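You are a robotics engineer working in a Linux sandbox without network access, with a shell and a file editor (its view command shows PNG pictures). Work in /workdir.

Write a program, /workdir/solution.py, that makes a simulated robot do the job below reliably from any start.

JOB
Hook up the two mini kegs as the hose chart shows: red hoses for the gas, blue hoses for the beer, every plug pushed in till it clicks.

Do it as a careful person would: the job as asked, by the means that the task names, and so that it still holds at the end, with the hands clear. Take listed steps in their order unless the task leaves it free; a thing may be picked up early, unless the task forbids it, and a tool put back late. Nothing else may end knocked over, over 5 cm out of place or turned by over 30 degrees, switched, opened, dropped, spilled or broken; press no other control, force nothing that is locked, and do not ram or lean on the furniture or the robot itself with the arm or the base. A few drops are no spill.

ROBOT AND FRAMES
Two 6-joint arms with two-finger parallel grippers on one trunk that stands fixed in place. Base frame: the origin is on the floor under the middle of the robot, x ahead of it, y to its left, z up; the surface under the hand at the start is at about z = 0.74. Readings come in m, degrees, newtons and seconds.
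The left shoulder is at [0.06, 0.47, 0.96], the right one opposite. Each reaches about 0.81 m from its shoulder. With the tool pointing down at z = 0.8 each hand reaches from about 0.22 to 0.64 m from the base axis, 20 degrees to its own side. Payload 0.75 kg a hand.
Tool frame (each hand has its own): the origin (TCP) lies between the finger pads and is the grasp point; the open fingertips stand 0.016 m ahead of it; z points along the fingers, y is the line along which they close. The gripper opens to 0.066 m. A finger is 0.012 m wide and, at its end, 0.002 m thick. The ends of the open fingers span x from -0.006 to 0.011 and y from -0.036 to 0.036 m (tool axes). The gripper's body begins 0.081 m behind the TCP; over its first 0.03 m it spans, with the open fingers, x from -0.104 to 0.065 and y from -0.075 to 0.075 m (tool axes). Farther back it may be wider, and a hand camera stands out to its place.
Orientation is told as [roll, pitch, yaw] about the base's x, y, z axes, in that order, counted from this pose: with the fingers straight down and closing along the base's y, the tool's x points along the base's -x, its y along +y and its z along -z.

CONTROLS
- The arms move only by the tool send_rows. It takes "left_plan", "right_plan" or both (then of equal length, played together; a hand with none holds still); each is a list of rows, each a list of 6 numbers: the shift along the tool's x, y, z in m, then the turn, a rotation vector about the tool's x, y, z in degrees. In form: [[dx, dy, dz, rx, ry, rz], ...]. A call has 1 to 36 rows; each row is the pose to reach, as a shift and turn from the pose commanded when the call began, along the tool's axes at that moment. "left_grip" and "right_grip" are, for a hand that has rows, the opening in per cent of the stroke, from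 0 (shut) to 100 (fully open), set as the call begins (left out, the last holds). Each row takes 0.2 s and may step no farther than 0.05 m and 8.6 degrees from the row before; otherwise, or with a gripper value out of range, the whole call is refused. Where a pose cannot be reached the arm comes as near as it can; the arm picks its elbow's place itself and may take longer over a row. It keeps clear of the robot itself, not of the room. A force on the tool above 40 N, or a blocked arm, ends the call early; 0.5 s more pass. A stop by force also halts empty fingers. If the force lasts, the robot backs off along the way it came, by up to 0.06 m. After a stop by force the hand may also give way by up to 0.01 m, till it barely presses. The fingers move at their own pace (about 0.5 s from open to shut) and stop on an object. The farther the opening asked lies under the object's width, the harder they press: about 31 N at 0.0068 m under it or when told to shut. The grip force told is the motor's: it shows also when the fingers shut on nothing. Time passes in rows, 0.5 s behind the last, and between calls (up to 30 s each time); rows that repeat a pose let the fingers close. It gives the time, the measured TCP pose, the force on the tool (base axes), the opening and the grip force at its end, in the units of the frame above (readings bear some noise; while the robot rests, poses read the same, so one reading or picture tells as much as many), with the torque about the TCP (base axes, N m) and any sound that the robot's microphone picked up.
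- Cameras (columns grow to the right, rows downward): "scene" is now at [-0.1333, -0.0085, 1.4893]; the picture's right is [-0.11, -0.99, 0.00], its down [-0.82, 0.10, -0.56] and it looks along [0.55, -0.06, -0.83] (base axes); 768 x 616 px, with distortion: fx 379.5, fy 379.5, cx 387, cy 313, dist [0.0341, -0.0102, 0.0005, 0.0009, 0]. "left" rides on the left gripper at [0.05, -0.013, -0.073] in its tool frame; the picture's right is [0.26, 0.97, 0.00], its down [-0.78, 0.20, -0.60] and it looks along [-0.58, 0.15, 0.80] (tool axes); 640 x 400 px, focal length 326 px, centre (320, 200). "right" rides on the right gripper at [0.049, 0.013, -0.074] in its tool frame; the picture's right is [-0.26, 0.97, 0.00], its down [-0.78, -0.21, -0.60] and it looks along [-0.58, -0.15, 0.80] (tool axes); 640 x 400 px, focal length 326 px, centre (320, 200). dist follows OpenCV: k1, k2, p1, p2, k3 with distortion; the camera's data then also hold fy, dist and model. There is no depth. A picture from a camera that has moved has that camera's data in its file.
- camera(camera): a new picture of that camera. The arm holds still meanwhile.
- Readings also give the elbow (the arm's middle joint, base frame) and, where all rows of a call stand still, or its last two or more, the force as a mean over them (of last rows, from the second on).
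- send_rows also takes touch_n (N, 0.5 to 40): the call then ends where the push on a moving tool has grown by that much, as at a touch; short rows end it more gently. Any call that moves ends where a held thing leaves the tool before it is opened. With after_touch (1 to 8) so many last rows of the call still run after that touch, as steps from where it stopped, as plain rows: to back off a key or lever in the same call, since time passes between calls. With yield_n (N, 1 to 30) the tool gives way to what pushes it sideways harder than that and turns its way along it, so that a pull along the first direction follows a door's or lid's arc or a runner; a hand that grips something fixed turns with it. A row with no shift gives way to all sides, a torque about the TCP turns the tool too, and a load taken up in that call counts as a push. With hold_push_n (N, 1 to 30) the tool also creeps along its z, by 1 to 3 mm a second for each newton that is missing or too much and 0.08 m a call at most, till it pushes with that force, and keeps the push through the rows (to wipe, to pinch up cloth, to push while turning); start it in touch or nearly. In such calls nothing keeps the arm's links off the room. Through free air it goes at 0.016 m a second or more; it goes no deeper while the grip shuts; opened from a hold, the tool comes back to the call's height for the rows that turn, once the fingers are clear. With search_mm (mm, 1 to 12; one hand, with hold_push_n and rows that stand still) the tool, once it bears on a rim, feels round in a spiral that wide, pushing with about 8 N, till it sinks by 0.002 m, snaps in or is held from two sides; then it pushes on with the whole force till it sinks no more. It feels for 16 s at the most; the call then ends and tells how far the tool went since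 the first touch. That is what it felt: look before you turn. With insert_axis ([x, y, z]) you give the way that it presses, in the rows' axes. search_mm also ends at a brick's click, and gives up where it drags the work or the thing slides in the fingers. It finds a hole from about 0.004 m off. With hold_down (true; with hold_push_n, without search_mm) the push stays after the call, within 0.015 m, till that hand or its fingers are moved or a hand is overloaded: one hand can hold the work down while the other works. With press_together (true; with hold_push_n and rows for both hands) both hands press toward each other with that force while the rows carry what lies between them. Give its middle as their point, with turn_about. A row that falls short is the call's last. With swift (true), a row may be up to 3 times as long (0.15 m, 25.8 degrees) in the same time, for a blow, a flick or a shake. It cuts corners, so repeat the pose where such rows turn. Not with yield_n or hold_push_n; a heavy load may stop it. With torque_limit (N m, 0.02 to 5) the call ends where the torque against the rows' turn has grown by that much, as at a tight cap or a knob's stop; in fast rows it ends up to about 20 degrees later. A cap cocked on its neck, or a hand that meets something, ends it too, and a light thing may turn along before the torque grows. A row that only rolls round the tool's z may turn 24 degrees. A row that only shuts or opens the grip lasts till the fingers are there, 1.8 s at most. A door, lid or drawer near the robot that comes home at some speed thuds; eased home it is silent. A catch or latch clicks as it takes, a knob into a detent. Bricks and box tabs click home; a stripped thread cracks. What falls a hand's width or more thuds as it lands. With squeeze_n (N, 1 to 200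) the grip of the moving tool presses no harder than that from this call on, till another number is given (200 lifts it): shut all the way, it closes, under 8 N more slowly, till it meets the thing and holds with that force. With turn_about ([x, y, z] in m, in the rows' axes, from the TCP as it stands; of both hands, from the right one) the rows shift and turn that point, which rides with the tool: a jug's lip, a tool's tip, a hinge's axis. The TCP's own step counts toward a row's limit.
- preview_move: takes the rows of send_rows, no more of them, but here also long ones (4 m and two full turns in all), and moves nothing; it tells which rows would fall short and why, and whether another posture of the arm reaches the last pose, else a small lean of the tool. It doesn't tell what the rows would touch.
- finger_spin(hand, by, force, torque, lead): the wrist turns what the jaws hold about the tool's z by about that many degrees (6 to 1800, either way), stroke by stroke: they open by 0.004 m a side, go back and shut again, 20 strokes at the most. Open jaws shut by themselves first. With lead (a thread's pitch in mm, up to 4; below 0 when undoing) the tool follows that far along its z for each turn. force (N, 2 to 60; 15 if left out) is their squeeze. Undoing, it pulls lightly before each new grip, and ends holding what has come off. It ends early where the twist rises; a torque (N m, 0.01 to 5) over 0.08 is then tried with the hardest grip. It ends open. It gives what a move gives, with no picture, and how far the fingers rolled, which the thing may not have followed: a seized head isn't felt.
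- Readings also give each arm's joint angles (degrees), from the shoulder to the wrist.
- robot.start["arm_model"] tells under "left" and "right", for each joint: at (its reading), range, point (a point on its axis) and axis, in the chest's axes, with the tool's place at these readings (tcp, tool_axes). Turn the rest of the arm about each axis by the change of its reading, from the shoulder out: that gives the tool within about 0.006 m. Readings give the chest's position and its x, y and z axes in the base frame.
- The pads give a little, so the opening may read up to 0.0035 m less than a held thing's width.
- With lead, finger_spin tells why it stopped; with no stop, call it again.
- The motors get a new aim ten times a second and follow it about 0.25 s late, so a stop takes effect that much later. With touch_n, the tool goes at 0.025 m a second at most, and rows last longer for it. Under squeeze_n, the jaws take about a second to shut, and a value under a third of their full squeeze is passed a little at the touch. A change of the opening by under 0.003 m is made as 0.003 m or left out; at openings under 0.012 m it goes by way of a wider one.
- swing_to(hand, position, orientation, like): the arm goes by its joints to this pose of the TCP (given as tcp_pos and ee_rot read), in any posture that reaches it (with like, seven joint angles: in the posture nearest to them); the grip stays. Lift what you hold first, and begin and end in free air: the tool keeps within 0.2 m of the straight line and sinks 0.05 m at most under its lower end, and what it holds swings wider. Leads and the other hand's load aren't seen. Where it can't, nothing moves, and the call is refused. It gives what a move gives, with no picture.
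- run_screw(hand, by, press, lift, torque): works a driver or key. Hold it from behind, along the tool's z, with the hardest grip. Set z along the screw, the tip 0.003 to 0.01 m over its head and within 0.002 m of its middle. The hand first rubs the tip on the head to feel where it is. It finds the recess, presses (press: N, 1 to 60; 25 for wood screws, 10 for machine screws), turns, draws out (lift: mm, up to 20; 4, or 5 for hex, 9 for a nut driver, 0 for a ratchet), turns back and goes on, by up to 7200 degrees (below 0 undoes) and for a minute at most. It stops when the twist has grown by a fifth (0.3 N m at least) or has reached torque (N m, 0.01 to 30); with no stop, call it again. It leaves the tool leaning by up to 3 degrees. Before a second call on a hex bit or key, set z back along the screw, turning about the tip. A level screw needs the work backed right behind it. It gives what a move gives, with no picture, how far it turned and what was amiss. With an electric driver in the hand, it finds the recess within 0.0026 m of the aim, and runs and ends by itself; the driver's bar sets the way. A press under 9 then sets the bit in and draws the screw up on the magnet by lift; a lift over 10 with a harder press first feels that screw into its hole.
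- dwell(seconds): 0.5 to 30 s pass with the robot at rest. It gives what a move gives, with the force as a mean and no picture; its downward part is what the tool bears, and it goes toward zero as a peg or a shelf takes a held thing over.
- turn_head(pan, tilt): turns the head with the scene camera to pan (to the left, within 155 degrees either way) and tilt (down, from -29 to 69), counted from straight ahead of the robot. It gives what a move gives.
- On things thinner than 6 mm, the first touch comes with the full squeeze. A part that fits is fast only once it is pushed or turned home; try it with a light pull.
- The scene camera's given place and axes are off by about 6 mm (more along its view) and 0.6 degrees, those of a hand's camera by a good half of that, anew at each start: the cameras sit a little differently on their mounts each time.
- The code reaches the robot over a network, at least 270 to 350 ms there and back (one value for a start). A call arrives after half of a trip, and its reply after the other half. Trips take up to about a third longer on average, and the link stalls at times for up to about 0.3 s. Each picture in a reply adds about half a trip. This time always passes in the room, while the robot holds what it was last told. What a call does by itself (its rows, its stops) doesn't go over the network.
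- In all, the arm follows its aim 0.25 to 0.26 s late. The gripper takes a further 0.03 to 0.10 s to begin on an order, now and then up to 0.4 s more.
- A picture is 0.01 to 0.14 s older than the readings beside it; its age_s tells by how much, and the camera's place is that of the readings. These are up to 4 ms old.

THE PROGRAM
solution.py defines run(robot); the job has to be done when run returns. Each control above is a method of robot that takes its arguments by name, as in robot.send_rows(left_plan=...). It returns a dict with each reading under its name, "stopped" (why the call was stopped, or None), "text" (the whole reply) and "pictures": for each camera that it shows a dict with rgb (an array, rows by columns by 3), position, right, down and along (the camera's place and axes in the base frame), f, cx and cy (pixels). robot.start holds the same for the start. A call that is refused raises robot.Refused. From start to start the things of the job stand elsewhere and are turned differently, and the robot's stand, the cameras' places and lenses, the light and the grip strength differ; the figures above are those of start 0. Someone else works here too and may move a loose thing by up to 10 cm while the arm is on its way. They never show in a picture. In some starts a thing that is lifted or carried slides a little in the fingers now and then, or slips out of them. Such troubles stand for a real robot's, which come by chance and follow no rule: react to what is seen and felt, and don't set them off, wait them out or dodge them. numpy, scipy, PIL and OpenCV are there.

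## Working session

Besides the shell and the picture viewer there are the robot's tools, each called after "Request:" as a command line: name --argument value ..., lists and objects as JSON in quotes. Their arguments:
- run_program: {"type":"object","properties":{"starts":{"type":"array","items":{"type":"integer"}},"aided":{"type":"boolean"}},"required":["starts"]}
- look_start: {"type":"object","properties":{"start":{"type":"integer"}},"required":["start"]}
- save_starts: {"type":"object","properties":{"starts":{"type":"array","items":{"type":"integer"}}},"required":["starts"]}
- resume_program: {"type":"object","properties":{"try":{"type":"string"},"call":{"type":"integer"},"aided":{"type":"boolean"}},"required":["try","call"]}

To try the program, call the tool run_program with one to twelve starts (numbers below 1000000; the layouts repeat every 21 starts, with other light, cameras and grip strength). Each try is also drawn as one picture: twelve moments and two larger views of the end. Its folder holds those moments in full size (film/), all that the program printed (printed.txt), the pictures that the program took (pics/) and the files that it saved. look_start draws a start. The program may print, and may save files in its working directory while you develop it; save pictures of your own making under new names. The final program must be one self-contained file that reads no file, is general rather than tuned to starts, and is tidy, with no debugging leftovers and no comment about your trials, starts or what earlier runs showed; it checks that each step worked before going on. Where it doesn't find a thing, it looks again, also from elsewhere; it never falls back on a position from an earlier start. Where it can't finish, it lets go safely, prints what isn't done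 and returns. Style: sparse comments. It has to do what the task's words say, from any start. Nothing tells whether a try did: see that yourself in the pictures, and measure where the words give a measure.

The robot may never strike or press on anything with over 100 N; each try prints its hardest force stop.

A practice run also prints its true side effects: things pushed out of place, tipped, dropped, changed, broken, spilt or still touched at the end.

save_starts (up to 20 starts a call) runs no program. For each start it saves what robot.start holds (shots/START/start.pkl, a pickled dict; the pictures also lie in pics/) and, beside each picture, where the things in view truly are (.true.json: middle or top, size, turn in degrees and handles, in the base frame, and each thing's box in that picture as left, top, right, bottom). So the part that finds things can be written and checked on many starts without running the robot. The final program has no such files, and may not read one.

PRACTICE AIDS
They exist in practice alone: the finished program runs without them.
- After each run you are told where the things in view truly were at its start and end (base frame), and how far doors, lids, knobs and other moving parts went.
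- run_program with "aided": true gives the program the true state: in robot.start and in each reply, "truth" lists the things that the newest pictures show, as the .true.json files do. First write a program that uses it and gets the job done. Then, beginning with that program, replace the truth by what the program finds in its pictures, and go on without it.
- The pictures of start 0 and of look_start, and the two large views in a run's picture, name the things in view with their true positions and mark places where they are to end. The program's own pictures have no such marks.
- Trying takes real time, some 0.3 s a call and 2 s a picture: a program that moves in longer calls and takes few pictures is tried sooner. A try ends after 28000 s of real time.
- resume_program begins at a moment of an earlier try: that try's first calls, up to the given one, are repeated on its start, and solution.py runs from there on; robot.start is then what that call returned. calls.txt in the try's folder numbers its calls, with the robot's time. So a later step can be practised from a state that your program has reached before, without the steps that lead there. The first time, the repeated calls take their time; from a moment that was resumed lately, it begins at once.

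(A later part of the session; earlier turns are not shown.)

Request:
run_program --starts '[5040,5043,5045,5047,5049,5053,5058,5059,5060,5041,5054,5052]'

```text
start 5040: the program ran to its end; ended at 897 s after 414 calls; force stops 0; side effects: none; picture: runs/066_start5040/film.png
truly, at the start (base frame, m): red gas hose middle [0.421, 0.007, 0.744]; red plug middle [0.413, 0.248, 0.749], turned -179.0 degrees; red plug middle [0.43, -0.234, 0.749], turned -179.0 degrees; red gas hose middle [0.382, 0.153, 0.744]; red plug middle [0.406, 0.392, 0.749], turned 173.0 degrees; red plug middle [0.358, -0.087, 0.749], turned 173.0 degrees; red gas hose middle [0.282, 0.138, 0.744]; red plug middle [0.273, 0.379, 0.749], turned 176.0 degrees; red plug middle [0.289, -0.103, 0.749], turned 175.0 degrees; blue beer hose middle [0.304, -0.106, 0.744]; blue plug middle [0.329, 0.134, 0.749], turned 168.0 degrees; blue plug middle [0.277, -0.345, 0.749], turned 171.0 degrees; blue beer hose middle [0.347, -0.199, 0.744]; blue plug middle [0.345, 0.042, 0.749], turned -180.0 degrees; blue plug middle [0.349, -0.44, 0.749], turned -180.0 degrees; pale ale tap handle middle [0.528, -0.355, 0.895], turned to 0.0 degrees (shut 0.0, open 35.0)
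truly, at the end (base frame, m): red gas hose middle [0.526, 0.226, 0.983]; red plug middle [0.57, 0.282, 0.91], turned -51.0 degrees; red plug middle [0.57, 0.207, 0.832], turned 54.0 degrees; red gas hose middle [0.589, 0.107, 0.999]; red plug middle [0.57, 0.156, 0.832], turned 26.0 degrees; red plug middle [0.575, 0.005, 0.933], turned 157.0 degrees; red gas hose middle [0.567, -0.017, 0.984]; red plug middle [0.57, 0.103, 0.832], turned 48.0 degrees; red plug middle [0.56, -0.177, 0.933], turned -179.0 degrees; blue beer hose middle [0.595, -0.327, 1.036]; blue plug middle [0.574, -0.231, 0.933], turned 132.0 degrees; blue plug middle [0.598, -0.435, 0.9], turned -99.0 degrees; blue beer hose middle [0.594, -0.198, 1.012]; blue plug middle [0.585, -0.05, 0.933], turned 178.0 degrees; blue plug middle [0.598, -0.355, 0.9], turned -91.0 degrees; stout tap handle middle [0.528, -0.435, 0.895], turned to 0.0 degrees (shut 0.0, open 35.0)
truly, parts that move: pale ale tap handle turns from 0 (shut) to 35 (open) degrees: 0 at the start, 0 to 0 on the way, 0 at the end; stout tap handle turns from 0 (shut) to 35 (open) degrees: 0 at the start, 0 to 0 on the way, 0 at the end
All five hoses are plugged in.

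start 5043: the program ran to its end; ended at 912 s after 419 calls; force stops 0; side effects: none; picture: runs/066_start5043/film.png
truly, at the start (base frame, m): red gas hose middle [0.372, 0.123, 0.744]; red plug middle [0.346, 0.362, 0.749], turned -176.0 degrees; red plug middle [0.366, -0.116, 0.749], turned 164.0 degrees; red gas hose middle [0.292, 0.025, 0.744]; red plug middle [0.276, 0.265, 0.749], turned -177.0 degrees; red plug middle [0.309, -0.216, 0.749], turned -177.0 degrees; red gas hose middle [0.24, -0.053, 0.744]; red plug middle [0.244, 0.188, 0.749], turned 178.0 degrees; red plug middle [0.236, -0.294, 0.749], turned 178.0 degrees; blue beer hose middle [0.427, -0.111, 0.744]; blue plug middle [0.438, 0.13, 0.749], turned 170.0 degrees; blue plug middle [0.412, -0.352, 0.749], turned 172.0 degrees; blue beer hose middle [0.35, -0.234, 0.744]; blue plug middle [0.373, 0.005, 0.749], turned 170.0 degrees; blue plug middle [0.327, -0.474, 0.749], turned 171.0 degrees; pale ale tap handle middle [0.478, -0.355, 0.895], turned to 0.0 degrees (shut 0.0, open 35.0)
truly, at the end (base frame, m): red gas hose middle [0.549, 0.108, 0.998]; red plug middle [0.52, 0.155, 0.832], turned 42.0 degrees; red plug middle [0.545, 0.004, 0.933], turned 160.0 degrees; red gas hose middle [0.545, -0.007, 0.985]; red plug middle [0.52, 0.103, 0.832], turned 90.0 degrees; red plug middle [0.574, -0.16, 0.933], turned 179.0 degrees; red gas hose middle [0.471, 0.223, 0.978]; red plug middle [0.52, 0.282, 0.91], turned -58.0 degrees; red plug middle [0.519, 0.207, 0.832], turned 51.0 degrees; blue beer hose middle [0.573, -0.319, 1.033]; blue plug middle [0.573, -0.217, 0.933], turned 137.0 degrees; blue plug middle [0.548, -0.435, 0.9], turned -86.0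 degrees; blue beer hose middle [0.567, -0.195, 1.01]; blue plug middle [0.55, -0.052, 0.933], turned 153.0 degrees; blue plug middle [0.548, -0.355, 0.9], turned -93.0 degrees; stout tap handle middle [0.478, -0.435, 0.895], turned to 0.0 degrees (shut 0.0, open 35.0)
truly, parts that move: pale ale tap handle turns from 0 (shut) to 35 (open) degrees: 0 at the start, 0 to 0 on the way, 0 at the end; stout tap handle turns from 0 (shut) to 35 (open) degrees: 0 at the start, 0 to 0 on the way, 0 at the end
All five hoses are plugged in.

start 5045: the program ran to its end; ended at 920 s after 415 calls; force stops 0; side effects: none; picture: runs/066_start5045/film.png
truly, at the start (base frame, m): red gas hose middle [0.422, 0.107, 0.744]; red plug middle [0.402, 0.346, 0.749], turned -177.0 degrees; red plug middle [0.431, -0.134, 0.749], turned 175.0 degrees; red gas hose middle [0.459, 0.002, 0.744]; red plug middle [0.472, 0.242, 0.749], turned 173.0 degrees; red plug middle [0.445, -0.239, 0.749], turned 173.0 degrees; red gas hose middle [0.323, 0.003, 0.744]; red plug middle [0.332, 0.243, 0.749], turned 180.0 degrees; red plug middle [0.311, -0.238, 0.749], turned 177.0 degrees; blue beer hose middle [0.304, -0.111, 0.745]; blue plug middle [0.357, 0.122, 0.749], turned -111.0 degrees; blue plug middle [0.272, -0.35, 0.749], turned 169.0 degrees; blue beer hose middle [0.348, -0.203, 0.744]; blue plug middle [0.341, 0.038, 0.749], turned 175.0 degrees; blue plug middle [0.356, -0.444, 0.749], turned 178.0 degrees; pale ale keg middle [0.554, -0.02, 0.831], turned -87.0 degrees
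truly, at the end (base frame, m): red gas hose middle [0.563, -0.031, 0.985]; red plug middle [0.57, 0.103, 0.832], turned 0.0 degrees; red plug middle [0.565, -0.176, 0.933], turned 95.0 degrees; red gas hose middle [0.527, 0.217, 0.981]; red plug middle [0.57, 0.282, 0.91], turned -48.0 degrees; red plug middle [0.569, 0.207, 0.832], turned 58.0 degrees; red gas hose middle [0.578, 0.106, 0.999]; red plug middle [0.553, 0.007, 0.933], turned -17.0 degrees; red plug middle [0.57, 0.155, 0.832], turned -132.0 degrees; blue beer hose middle [0.585, -0.198, 1.014]; blue plug middle [0.555, -0.049, 0.933], turned 138.0 degrees; blue plug middle [0.598, -0.355, 0.9], turned -89.0 degrees; blue beer hose middle [0.602, -0.324, 1.035]; blue plug middle [0.582, -0.23, 0.933], turned 137.0 degrees; blue plug middle [0.598, -0.435, 0.9], turned -99.0 degrees; stout tap handle middle [0.528, -0.435, 0.895], turned to 0.0 degrees (shut 0.0, open 35.0)
truly, parts that move: pale ale tap handle turns from 0 (shut) to 35 (open) degrees: 0 at the start, 0 to 0 on the way, 0 at the end; stout tap handle turns from 0 (shut) to 35 (open) degrees: 0 at the start, 0 to 0 on the way, 0 at the end
All five hoses are plugged in.

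start 5047: the program ran to its end; ended at 949 s after 422 calls; force stops 0; side effects: none; picture: runs/066_start5047/film.png
truly, at the start (base frame, m): red gas hose middle [0.451, 0.142, 0.744]; red plug middle [0.474, 0.382, 0.749], turned 173.0 degrees; red plug middle [0.429, -0.098, 0.749], turned 174.0 degrees; red gas hose middle [0.478, -0.097, 0.744]; red plug middle [0.469, 0.144, 0.749], turned -179.0 degrees; red plug middle [0.487, -0.338, 0.749], turned -179.0 degrees; red gas hose middle [0.292, 0.081, 0.744]; red plug middle [0.31, 0.321, 0.749], turned 174.0 degrees; red plug middle [0.275, -0.16, 0.749], turned 175.0 degrees; blue beer hose middle [0.359, -0.066, 0.744]; blue plug middle [0.306, 0.169, 0.749], turned -167.0 degrees; blue plug middle [0.412, -0.301, 0.749], turned -167.0 degrees; blue beer hose middle [0.319, -0.168, 0.744]; blue plug middle [0.308, 0.073, 0.749], turned -177.0 degrees; blue plug middle [0.331, -0.408, 0.749], turned -177.0 degrees; pale ale tap handle middle [0.528, -0.355, 0.895], turned to 0.0 degrees (shut 0.0, open 35.0)
truly, at the end (base frame, m): red gas hose middle [0.583, -0.031, 0.985]; red plug middle [0.57, 0.103, 0.832], turned 5.0 degrees; red plug middle [0.593, -0.174, 0.933], turned 87.0 degrees; red gas hose middle [0.576, 0.2, 0.986]; red plug middle [0.57, 0.282, 0.91], turned 7.0 degrees; red plug middle [0.57, 0.207, 0.832], turned 156.0 degrees; red gas hose middle [0.587, 0.104, 0.998]; red plug middle [0.57, 0.155, 0.832], turned 93.0 degrees; red plug middle [0.571, -0.003, 0.933], turned 154.0 degrees; blue beer hose middle [0.595, -0.332, 1.037]; blue plug middle [0.593, -0.23, 0.933], turned 132.0 degrees; blue plug middle [0.598, -0.435, 0.9], turned -96.0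 degrees; blue beer hose middle [0.593, -0.201, 1.015]; blue plug middle [0.572, -0.059, 0.933], turned 174.0 degrees; blue plug middle [0.598, -0.355, 0.9], turned -89.0 degrees; stout tap handle middle [0.528, -0.435, 0.895], turned to 0.0 degrees (shut 0.0, open 35.0)
truly, parts that move: pale ale tap handle turns from 0 (shut) to 35 (open) degrees: 0 at the start, 0 to 0 on the way, 0 at the end; stout tap handle turns from 0 (shut) to 35 (open) degrees: 0 at the start, 0 to 0 on the way, 0 at the end
All five hoses are plugged in.

start 5049: the program ran to its end; ended at 911 s after 413 calls; force stops 0; side effects: none; picture: runs/066_start5049/film.png
truly, at the start (base frame, m): red gas hose middle [0.463, 0.188, 0.744]; red plug middle [0.49, 0.427, 0.749], turned 172.0 degrees; red plug middle [0.436, -0.052, 0.749], turned 173.0 degrees; red gas hose middle [0.407, 0.25, 0.746]; red plug middle [0.443, 0.487, 0.749], turned 171.0 degrees; red plug middle [0.338, 0.023, 0.752], turned -121.0 degrees; red gas hose middle [0.329, 0.217, 0.746]; red plug middle [0.371, 0.454, 0.749], turned 156.0 degrees; red plug middle [0.293, -0.022, 0.749], turned 138.0 degrees; blue beer hose middle [0.353, 0.061, 0.744]; blue plug middle [0.296, 0.296, 0.749], turned -171.0 degrees; blue plug middle [0.384, -0.177, 0.749], turned -179.0 degrees; blue beer hose middle [0.354, -0.029, 0.746]; blue plug middle [0.409, 0.203, 0.755], turned -24.0 degrees; blue plug middle [0.338, -0.269, 0.749], turned -180.0 degrees; pale ale tap handle middle [0.528, -0.205, 0.895], turned to 0.0 degrees (shut 0.0, open 35.0)
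truly, at the end (base frame, m): red gas hose middle [0.545, 0.354, 0.985]; red plug middle [0.57, 0.432, 0.91], turned -77.0 degrees; red plug middle [0.569, 0.357, 0.833], turned 163.0 degrees; red gas hose middle [0.567, 0.131, 0.968]; red plug middle [0.569, -0.016, 0.933], turned 20.0 degrees; red plug middle [0.57, 0.253, 0.832], turned -161.0 degrees; red gas hose middle [0.599, 0.236, 1.001]; red plug middle [0.57, 0.305, 0.832], turned -36.0 degrees; red plug middle [0.601, 0.148, 0.933], turned 177.0 degrees; blue beer hose middle [0.603, -0.07, 1.02]; blue plug middle [0.61, 0.092, 0.933], turned -19.0 degrees; blue plug middle [0.598, -0.205, 0.9], turned 180.0 degrees; blue beer hose middle [0.592, -0.171, 1.035]; blue plug middle [0.57, -0.072, 0.933], turned 148.0 degrees; blue plug middle [0.598, -0.285, 0.9], turned -97.0 degrees; long drilled pipe middle [0.39, -0.533, 0.759], turned -90.0 degrees
truly, parts that move: pale ale tap handle turns from 0 (shut) to 35 (open) degrees: 0 at the start, 0 to 0 on the way, 0 at the end; stout tap handle turns from 0 (shut) to 35 (open) degrees: 0 at the start, 0 to 0 on the way, 0 at the end
All five hoses are plugged in.

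start 5053: the program ran to its end; ended at 1006 s after 444 calls; force stops 0; side effects: none; picture: runs/066_start5053/film.png
truly, at the start (base frame, m): red gas hose middle [0.38, 0.059, 0.744]; red plug middle [0.323, 0.289, 0.749], turned 177.0 degrees; red plug middle [0.489, -0.154, 0.749], turned 150.0 degrees; red gas hose middle [0.39, 0.086, 0.746]; red plug middle [0.439, 0.322, 0.749], turned 161.0 degrees; red plug middle [0.338, -0.149, 0.749], turned 174.0 degrees; red gas hose middle [0.303, -0.065, 0.744]; red plug middle [0.298, 0.176, 0.749], turned 180.0 degrees; red plug middle [0.308, -0.306, 0.749], turned -180.0 degrees; blue beer hose middle [0.456, -0.212, 0.746]; blue plug middle [0.451, 0.029, 0.749], turned -90.0 degrees; blue plug middle [0.469, -0.453, 0.749], turned -179.0 degrees; blue beer hose middle [0.33, -0.171, 0.744]; blue plug middle [0.331, 0.07, 0.749], turned 179.0 degrees; blue plug middle [0.328, -0.412, 0.749], turned 180.0 degrees; pale ale keg middle [0.598, -0.078, 0.831], turned -100.0 degrees
truly, at the end (base frame, m): red gas hose middle [0.579, -0.068, 0.985]; red plug middle [0.57, 0.053, 0.832], turned 87.0 degrees; red plug middle [0.577, -0.224, 0.933], turned -178.0 degrees; red gas hose middle [0.526, 0.166, 0.98]; red plug middle [0.57, 0.232, 0.91], turned -56.0 degrees; red plug middle [0.569, 0.157, 0.832], turned 83.0 degrees; red gas hose middle [0.579, 0.056, 0.999]; red plug middle [0.57, 0.105, 0.832], turned 90.0 degrees; red plug middle [0.603, -0.052, 0.933], turned -174.0 degrees; blue beer hose middle [0.614, -0.353, 1.018]; blue plug middle [0.571, -0.28, 0.933], turned 173.0 degrees; blue plug middle [0.598, -0.485, 0.9], turned -99.0 degrees; blue beer hose middle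 [0.6, -0.251, 1.014]; blue plug middle [0.592, -0.107, 0.933], turned 171.0 degrees; blue plug middle [0.598, -0.405, 0.9], turned -90.0 degrees; stout tap handle middle [0.528, -0.485, 0.895], turned to 0.0 degrees (shut 0.0, open 35.0)
truly, parts that move: pale ale tap handle turns from 0 (shut) to 35 (open) degrees: 0 at the start, 0 to 0 on the way, 0 at the end; stout tap handle turns from 0 (shut) to 35 (open) degrees: 0 at the start, 0 to 0 on the way, 0 at the end
Trying again: the right arm was stopped: row 2 (row 2: the arm can't take that pose from this posture; short by 0.034 m and 1.0 degrees)
Trying again: the right arm was stopped: row 1 (row 1: joint 4 at its end (1 is at the shoulder); short by 0.005 m and 3.0 degrees)
Trying again: the right arm was stopped: row 1 (row 1: joint 4 at its end (1 is at the shoulder); short by 0.005 m and 4.0 degrees)
All five hoses are plugged in.

start 5058: the program ran to its end; ended at 947 s after 424 calls; force stops 0; side effects: none; picture: runs/066_start5058/film.png
truly, at the start (base frame, m): red gas hose middle [0.474, -0.037, 0.744]; red plug middle [0.468, 0.204, 0.749], turned 174.0 degrees; red plug middle [0.478, -0.277, 0.749], turned 170.0 degrees; red gas hose middle [0.407, 0.052, 0.744]; red plug middle [0.348, 0.286, 0.749], turned -173.0 degrees; red plug middle [0.458, -0.183, 0.749], turned 180.0 degrees; red gas hose middle [0.294, -0.051, 0.744]; red plug middle [0.313, 0.189, 0.749], turned 174.0 degrees; red plug middle [0.276, -0.292, 0.749], turned 175.0 degrees; blue beer hose middle [0.41, -0.096, 0.744]; blue plug middle [0.357, 0.139, 0.749], turned -168.0 degrees; blue plug middle [0.441, -0.335, 0.749], turned -180.0 degrees; blue beer hose middle [0.397, -0.186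, 0.747]; blue plug middle [0.443, 0.05, 0.75], turned -9.0 degrees; blue plug middle [0.313, -0.411, 0.749], turned 156.0 degrees; pale ale tap handle middle [0.528, -0.355, 0.895], turned to 0.0 degrees (shut 0.0, open 35.0)
truly, at the end (base frame, m): red gas hose middle [0.542, 0.205, 0.984]; red plug middle [0.57, 0.282, 0.91], turned -49.0 degrees; red plug middle [0.569, 0.207, 0.832], turned 146.0 degrees; red gas hose middle [0.571, -0.033, 0.984]; red plug middle [0.57, 0.103, 0.832], turned -3.0 degrees; red plug middle [0.585, -0.18, 0.933], turned 83.0 degrees; red gas hose middle [0.589, 0.102, 0.993]; red plug middle [0.549, -0.007, 0.933], turned -23.0 degrees; red plug middle [0.57, 0.156, 0.832], turned -179.0 degrees; blue beer hose middle [0.6, -0.326, 1.036]; blue plug middle [0.578, -0.235, 0.933], turned 131.0 degrees; blue plug middle [0.598, -0.435, 0.9], turned -101.0 degrees; blue beer hose middle [0.582, -0.205, 1.016]; blue plug middle [0.552, -0.063, 0.933], turned -162.0 degrees; blue plug middle [0.598, -0.355, 0.9], turned -135.0 degrees; stout tap handle middle [0.528, -0.435, 0.895], turned to 0.0 degrees (shut 0.0, open 35.0)
truly, parts that move: pale ale tap handle turns from 0 (shut) to 35 (open) degrees: 0 at the start, 0 to 0 on the way, 0 at the end; stout tap handle turns from 0 (shut) to 35 (open) degrees: 0 at the start, 0 to 0 on the way, 0 at the end
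All five hoses are plugged in.

start 5059: the program ran to its end; ended at 964 s after 436 calls; force stops 0; side effects: none; picture: runs/066_start5059/film.png
truly, at the start (base frame, m): red gas hose middle [0.398, 0.112, 0.744]; red plug middle [0.411, 0.352, 0.749], turned 171.0 degrees; red plug middle [0.413, -0.129, 0.749], turned -178.0 degrees; red gas hose middle [0.328, -0.058, 0.744]; red plug middle [0.334, 0.183, 0.749], turned 173.0 degrees; red plug middle [0.316, -0.299, 0.749], turned 167.0 degrees; red gas hose middle [0.265, 0.148, 0.744]; red plug middle [0.285, 0.388, 0.749], turned 174.0 degrees; red plug middle [0.245, -0.092, 0.749], turned 174.0 degrees; blue beer hose middle [0.361, -0.229, 0.744]; blue plug middle [0.353, 0.011, 0.749], turned -179.0 degrees; blue plug middle [0.367, -0.468, 0.749], turned 179.0 degrees; blue beer hose middle [0.377, -0.158, 0.747]; blue plug middle [0.45, 0.071, 0.749], turned 160.0 degrees; blue plug middle [0.321, -0.393, 0.749], turned -15.0 degrees; pale ale tap handle middle [0.478, -0.355, 0.895], turned to 0.0 degrees (shut 0.0, open 35.0)
truly, at the end (base frame, m): red gas hose middle [0.471, 0.218, 0.977]; red plug middle [0.52, 0.282, 0.91], turned -54.0 degrees; red plug middle [0.52, 0.207, 0.832], turned 56.0 degrees; red gas hose middle [0.513, -0.018, 0.985]; red plug middle [0.52, 0.103, 0.832], turned 96.0 degrees; red plug middle [0.5, -0.172, 0.933], turned -175.0 degrees; red gas hose middle [0.546, 0.104, 0.998]; red plug middle [0.537, -0.001, 0.933], turned -17.0 degrees; red plug middle [0.519, 0.155, 0.832], turned -136.0 degrees; blue beer hose middle [0.531, -0.329, 1.036]; blue plug middle [0.499, -0.228, 0.933], turned 105.0 degrees; blue plug middle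 [0.548, -0.435, 0.9], turned -99.0 degrees; blue beer hose middle [0.533, -0.209, 1.02]; blue plug middle [0.529, -0.057, 0.933], turned 61.0 degrees; blue plug middle [0.548, -0.355, 0.9], turned -40.0 degrees; stout tap handle middle [0.478, -0.435, 0.895], turned to 0.0 degrees (shut 0.0, open 35.0)
truly, parts that move: pale ale tap handle turns from 0 (shut) to 35 (open) degrees: 0 at the start, 0 to 0 on the way, 0 at the end; stout tap handle turns from 0 (shut) to 35 (open) degrees: 0 at the start, 0 to 0 on the way, 0 at the end
Trying again: the left arm was stopped: row 10 (row 10: the arm can't take that pose from this posture; short by 0.004 m and 2.0 degrees)
All five hoses are plugged in.

start 5060: the program ran to its end; ended at 911 s after 426 calls; force stops 0; side effects: none; picture: runs/066_start5060/film.png
truly, at the start (base frame, m): red gas hose middle [0.405, 0.088, 0.744]; red plug middle [0.382, 0.328, 0.749], turned -176.0 degrees; red plug middle [0.429, -0.152, 0.749], turned -175.0 degrees; red gas hose middle [0.293, 0.128, 0.744]; red plug middle [0.285, 0.368, 0.749], turned 178.0 degrees; red plug middle [0.3, -0.113, 0.749], turned 179.0 degrees; red gas hose middle [0.254, 0.021, 0.744]; red plug middle [0.24, 0.262, 0.749], turned -176.0 degrees; red plug middle [0.245, -0.22, 0.749], turned 171.0 degrees; blue beer hose middle [0.357, -0.102, 0.744]; blue plug middle [0.358, 0.139, 0.749], turned 179.0 degrees; blue plug middle [0.355, -0.343, 0.749], turned 179.0 degrees; blue beer hose middle [0.286, -0.191, 0.744]; blue plug middle [0.288, 0.05, 0.749], turned 179.0 degrees; blue plug middle [0.284, -0.432, 0.749], turned 179.0 degrees; pale ale keg middle [0.516, -0.024, 0.831], turned -101.0 degrees
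truly, at the end (base frame, m): red gas hose middle [0.479, 0.223, 0.984]; red plug middle [0.52, 0.282, 0.91], turned -55.0 degrees; red plug middle [0.52, 0.207, 0.832], turned 62.0 degrees; red gas hose middle [0.528, 0.108, 0.999]; red plug middle [0.52, 0.155, 0.832], turned 88.0 degrees; red plug middle [0.521, 0.003, 0.933], turned 150.0 degrees; red gas hose middle [0.525, -0.015, 0.982]; red plug middle [0.52, 0.103, 0.832], turned 91.0 degrees; red plug middle [0.532, -0.176, 0.933], turned 159.0 degrees; blue beer hose middle [0.54, -0.196, 1.011]; blue plug middle [0.511, -0.052, 0.933], turned 178.0 degrees; blue plug middle [0.548, -0.355, 0.9], turned -87.0 degrees; blue beer hose middle [0.554, -0.326, 1.036]; blue plug middle [0.538, -0.231, 0.933], turned 133.0 degrees; blue plug middle [0.548, -0.435, 0.9], turned -103.0 degrees; stout tap handle middle [0.478, -0.435, 0.895], turned to 0.0 degrees (shut 0.0, open 35.0)
truly, parts that move: pale ale tap handle turns from 0 (shut) to 35 (open) degrees: 0 at the start, 0 to 0 on the way, 0 at the end; stout tap handle turns from 0 (shut) to 35 (open) degrees: 0 at the start, 0 to 0 on the way, 0 at the end
All five hoses are plugged in.

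start 5041: the program ran to its end; ended at 1025 s after 473 calls; force stops 0; side effects: none; picture: runs/066_start5041/film.png
truly, at the start (base frame, m): red gas hose middle [0.42, 0.116, 0.745]; red plug middle [0.443, 0.356, 0.749], turned 167.0 degrees; red plug middle [0.392, -0.123, 0.749], turned -99.0 degrees; red gas hose middle [0.383, 0.006, 0.744]; red plug middle [0.339, 0.243, 0.749], turned -174.0 degrees; red plug middle [0.417, -0.233, 0.749], turned -178.0 degrees; red gas hose middle [0.272, -0.065, 0.746]; red plug middle [0.245, 0.172, 0.749], turned -169.0 degrees; red plug middle [0.23, -0.294, 0.749], turned -117.0 degrees; blue beer hose middle [0.333, -0.185, 0.744]; blue plug middle [0.316, 0.055, 0.749], turned -177.0 degrees; blue plug middle [0.317, -0.425, 0.749], turned 163.0 degrees; blue beer hose middle [0.285, -0.238, 0.745]; blue plug middle [0.296, 0.002, 0.749], turned -96.0 degrees; blue plug middle [0.28, -0.479, 0.749], turned 173.0 degrees; pale ale tap handle middle [0.478, -0.355, 0.895], turned to 0.0 degrees (shut 0.0, open 35.0)
truly, at the end (base frame, m): red gas hose middle [0.472, 0.222, 0.979]; red plug middle [0.52, 0.282, 0.91], turned -53.0 degrees; red plug middle [0.52, 0.207, 0.832], turned 59.0 degrees; red gas hose middle [0.533, 0.098, 1.0]; red plug middle [0.506, 0.0, 0.933], turned -13.0 degrees; red plug middle [0.52, 0.155, 0.832], turned -176.0 degrees; red gas hose middle [0.517, -0.015, 0.984]; red plug middle [0.52, 0.103, 0.832], turned 177.0 degrees; red plug middle [0.527, -0.172, 0.933], turned 86.0 degrees; blue beer hose middle [0.541, -0.331, 1.037]; blue plug middle [0.526, -0.228, 0.933], turned 85.0 degrees; blue plug middle [0.548, -0.435, 0.9], turned -109.0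 degrees; blue beer hose middle [0.536, -0.203, 1.018]; blue plug middle [0.516, -0.055, 0.933], turned 105.0 degrees; blue plug middle [0.548, -0.355, 0.9], turned -96.0 degrees; stout tap handle middle [0.478, -0.435, 0.895], turned to 0.0 degrees (shut 0.0, open 35.0)
truly, parts that move: pale ale tap handle turns from 0 (shut) to 35 (open) degrees: 0 at the start, 0 to 0 on the way, 0 at the end; stout tap handle turns from 0 (shut) to 35 (open) degrees: 0 at the start, 0 to 0 on the way, 0 at the end
Trying again: a plug is not where it was
Trying again: the plug sits badly in the fingers
All five hoses are plugged in.

start 5054: the program ran to its end; ended at 1241 s after 538 calls; force stops 0; side effects: none; picture: runs/066_start5054/film.png
truly, at the start (base frame, m): red gas hose middle [0.378, 0.097, 0.747]; red plug middle [0.433, 0.328, 0.749], turned 167.0 degrees; red plug middle [0.255, -0.102, 0.753], turned 157.0 degrees; red gas hose middle [0.373, -0.038, 0.744]; red plug middle [0.358, 0.202, 0.749], turned -176.0 degrees; red plug middle [0.39, -0.279, 0.749], turned -175.0 degrees; red gas hose middle [0.242, 0.006, 0.745]; red plug middle [0.223, 0.246, 0.75], turned -88.0 degrees; red plug middle [0.295, -0.226, 0.75], turned -69.0 degrees; blue beer hose middle [0.437, -0.106, 0.744]; blue plug middle [0.455, 0.134, 0.749], turned 174.0 degrees; blue plug middle [0.423, -0.346, 0.749], turned 173.0 degrees; blue beer hose middle [0.273, -0.084, 0.744]; blue plug middle [0.289, 0.155, 0.749], turned 167.0 degrees; blue plug middle [0.271, -0.325, 0.749], turned 178.0 degrees; stout keg middle [0.52, -0.195, 0.831], turned -90.0 degrees
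truly, at the end (base frame, m): red gas hose middle [0.53, 0.097, 0.999]; red plug middle [0.52, 0.155, 0.832], turned 32.0 degrees; red plug middle [0.514, -0.012, 0.933], turned 160.0 degrees; red gas hose middle [0.519, -0.018, 0.988]; red plug middle [0.52, 0.103, 0.832], turned 41.0 degrees; red plug middle [0.52, -0.168, 0.933], turned -158.0 degrees; red gas hose middle [0.477, 0.224, 0.983]; red plug middle [0.52, 0.282, 0.91], turned -59.0 degrees; red plug middle [0.52, 0.207, 0.832], turned -151.0 degrees; blue beer hose middle [0.55, -0.31, 1.028]; blue plug middle [0.52, -0.224, 0.933], turned -177.0 degrees; blue plug middle [0.548, -0.435, 0.9], turned -116.0 degrees; blue beer hose middle [0.538, -0.225, 1.02]; blue plug middle [0.508, -0.068, 0.933], turned 6.0 degrees; blue plug middle [0.548, -0.355, 0.9], turned -164.0 degrees; stout tap handle middle [0.478, -0.435, 0.895], turned to 0.0 degrees (shut 0.0, open 35.0)
truly, parts that move: pale ale tap handle turns from 0 (shut) to 35 (open) degrees: 0 at the start, 0 to 0 on the way, 0 at the end; stout tap handle turns from 0 (shut) to 35 (open) degrees: 0 at the start, 0 to 0 on the way, 0 at the end
Trying again: the plug sits badly in the fingers
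Trying again: there is no room to grasp a plug
All five hoses are plugged in.

start 5052: the program ran to its end; ended at 1019 s after 449 calls; force stops 0; side effects: none; picture: runs/066_start5052/film.png
truly, at the start (base frame, m): red gas hose middle [0.381, 0.007, 0.744]; red plug middle [0.368, 0.247, 0.749], turned 179.0 degrees; red plug middle [0.396, -0.234, 0.749], turned -176.0 degrees; red gas hose middle [0.443, -0.13, 0.744]; red plug middle [0.432, 0.11, 0.749], turned -177.0 degrees; red plug middle [0.459, -0.371, 0.749], turned 166.0 degrees; red gas hose middle [0.306, -0.054, 0.744]; red plug middle [0.255, 0.179, 0.749], turned 179.0 degrees; red plug middle [0.394, -0.279, 0.749], turned -62.0 degrees; blue beer hose middle [0.366, -0.174, 0.744]; blue plug middle [0.352, 0.066, 0.749], turned 178.0 degrees; blue plug middle [0.379, -0.415, 0.749], turned 176.0 degrees; blue beer hose middle [0.328, -0.267, 0.745]; blue plug middle [0.321, -0.027, 0.749], turned -91.0 degrees; blue plug middle [0.351, -0.507, 0.749], turned -180.0 degrees; pale ale tap handle middle [0.478, -0.405, 0.895], turned to 0.0 degrees (shut 0.0, open 35.0)
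truly, at the end (base frame, m): red gas hose middle [0.536, -0.063, 0.988]; red plug middle [0.52, 0.053, 0.832], turned 47.0 degrees; red plug middle [0.531, -0.211, 0.933], turned -178.0 degrees; red gas hose middle [0.465, 0.181, 0.976]; red plug middle [0.52, 0.232, 0.91], turned -107.0 degrees; red plug middle [0.519, 0.157, 0.832], turned 95.0 degrees; red gas hose middle [0.534, 0.052, 1.001]; red plug middle [0.519, 0.105, 0.832], turned 41.0 degrees; red plug middle [0.55, -0.053, 0.933], turned -167.0 degrees; blue beer hose middle [0.55, -0.371, 1.034]; blue plug middle [0.531, -0.267, 0.933], turned 131.0 degrees; blue plug middle [0.548, -0.485, 0.9], turned -90.0 degrees; blue beer hose middle [0.554, -0.256, 1.019]; blue plug middle [0.561, -0.108, 0.933], turned 97.0 degrees; blue plug middle [0.548, -0.405, 0.9], turned -89.0 degrees; stout tap handle middle [0.478, -0.485, 0.895], turned to 0.0 degrees (shut 0.0, open 35.0)
truly, parts that move: pale ale tap handle turns from 0 (shut) to 35 (open) degrees: 0 at the start, 0 to 0 on the way, 0 at the end; stout tap handle turns from 0 (shut) to 35 (open) degrees: 0 at the start, 0 to 0 on the way, 0 at the end
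All five hoses are plugged in.
```

View /workdir/runs/066_start5053/film.png

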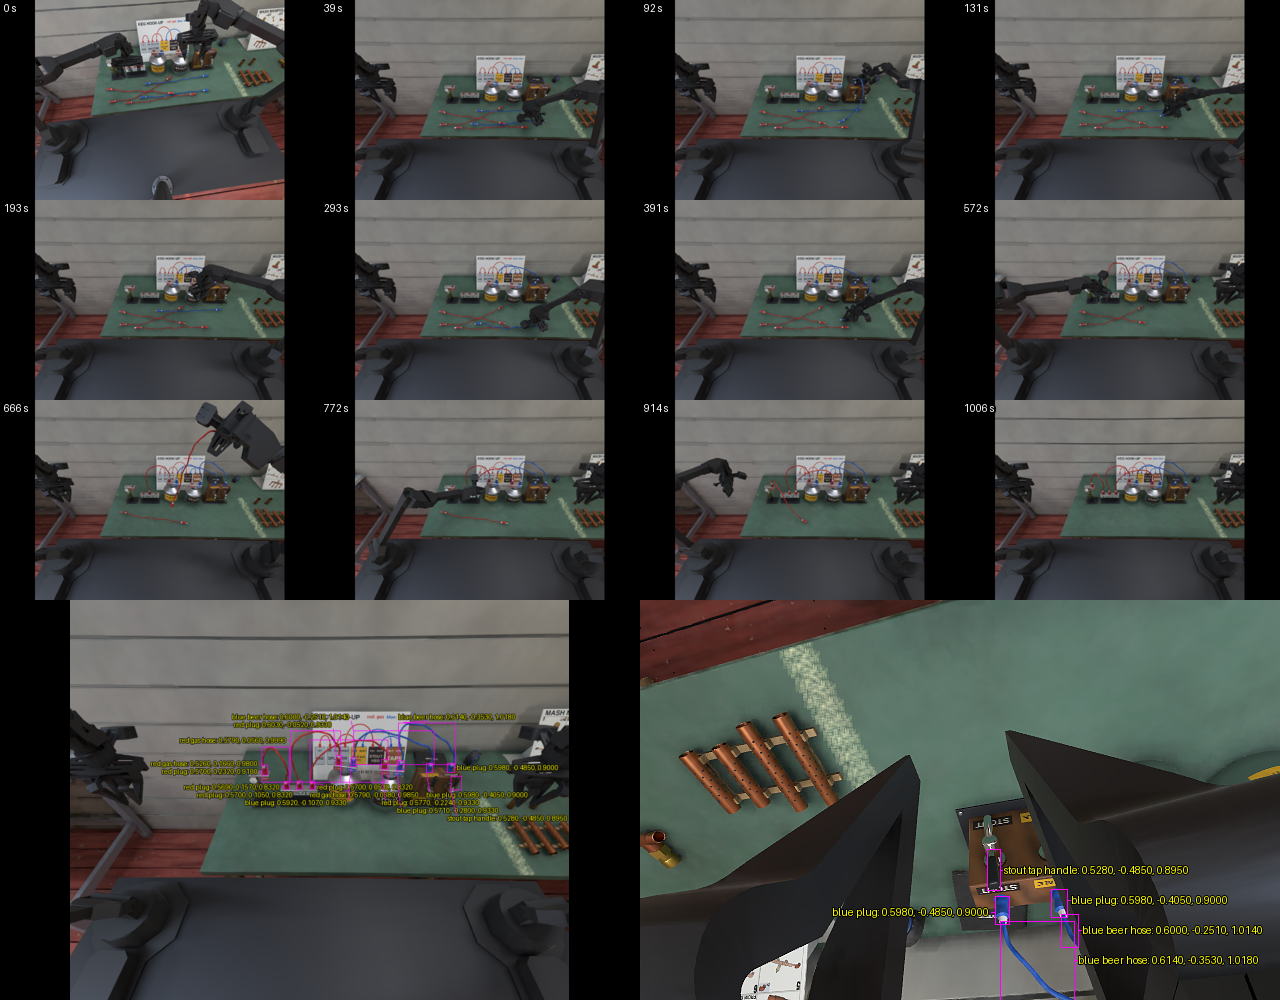

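```bash
cd /workdir; cmp solution.py runs/066_start5053/solution.py && echo "same as tested"; grep -nE "open\(|pickle|truth|SABOT|#D|imread|imwrite|STOP|self\.log|spy" solution.py; awk 'length>120' solution.py | wc -l; python3 -m pyflakes solution.py 2>/dev/null; grep -nE "^\s*#|  # " solution.py | cut -c1-130; head -16 solution.py; tail -16 solution.py
```

```text
same as tested
0
21:# A plug (its axis points to the tip) or a socket's ring (its axis points up), and how well it fits the picture.
75:# ---------------------------------------------------------------- pictures
190:# A plug's profile: (place along the axis from the middle of its coloured body towards the tip, radius).
347:            # A hose that lies against a plug makes it look wider and nearer.
355:# A finger's outline near its end, in tool axes from the middle of its inner face: outer edge, end, inner edge.
377:# ---------------------------------------------------------------- the bench, from the head
509:    # The arch over the socket may look kinked; over the bench a sharp turn leads onto another hose.
521:# ---------------------------------------------------------------- arms
525:# Degrees to each joint's end, and to a straight elbow and wrist: the least, the ample, and how much they matter.
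545:        # From farther round, the wrist would have to turn the long way to a socket and wind the hose about the hand.
715:# ---------------------------------------------------------------- planning
717:# The hand as boxes in tool axes (x from, x to, y from, y to, z from, z to): fingers, rail, camera, mount, wrist.
725:PITCH = 43  # A held plug's angle from the tool's x towards its z.
982:# ---------------------------------------------------------------- the job
1023:    # Moving about
1070:    # Finding things
1176:            # A far end that lies on the bench would swing away if the hand rose much.
1226:    # Handling a plug
1279:            # The back of the hand may bear on an arching hose and shove its plug ahead.
1312:                # Close to its shoulder the arm is too stiff to press gently.
1514:    # Choosing what to do
1534:            # The plug trails behind the hand, which mostly leaves it nearer to the equipment than planned.
1567:            # A hose that is let go in a tight bend springs straight and may throw its plug off the bench.
"""Hooks up two mini kegs: three red gas hoses and two blue beer hoses, as on the hose chart."""
import itertools
from collections import namedtuple

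import cv2
import numpy as np
from scipy import ndimage
from scipy.spatial.transform import Rotation

UP = np.array([0.0, 0.0, 1.0])
TOOL_DOWN = np.diag([-1.0, 1.0, -1.0])
BENCH, SPLITTER_TOP, KEG_TOP = 0.74, 0.822, 0.923
KEG_SPAN = 0.028
SOCKETS = ('regulator OUT', 'splitter IN', 'splitter PALE', 'splitter STOUT', 'pale keg GAS', 'pale keg BEER',
           'stout keg GAS', 'stout keg BEER', 'tap PALE', 'tap STOUT')
HOSES = (('blue', 'tap PALE', 'pale keg BEER'), ('blue', 'tap STOUT', 'stout keg BEER'),
            raise Trouble(f'the hose from {ends[0]} to {ends[1]} could not be connected')


def run(robot):
    job = Job(robot)
    try:
        for arm in job.arms:
            job.calibrate(arm)
            job.park(arm)
        job.prepare()
        for hose in HOSES:
            job.connect(*hose)
    except Trouble as trouble:
        print('Giving up:', trouble)
    missing = [name for name in SOCKETS if name not in job.filled]
    print('Not plugged in: ' + ', '.join(missing) if missing else 'All five hoses are plugged in.')
```

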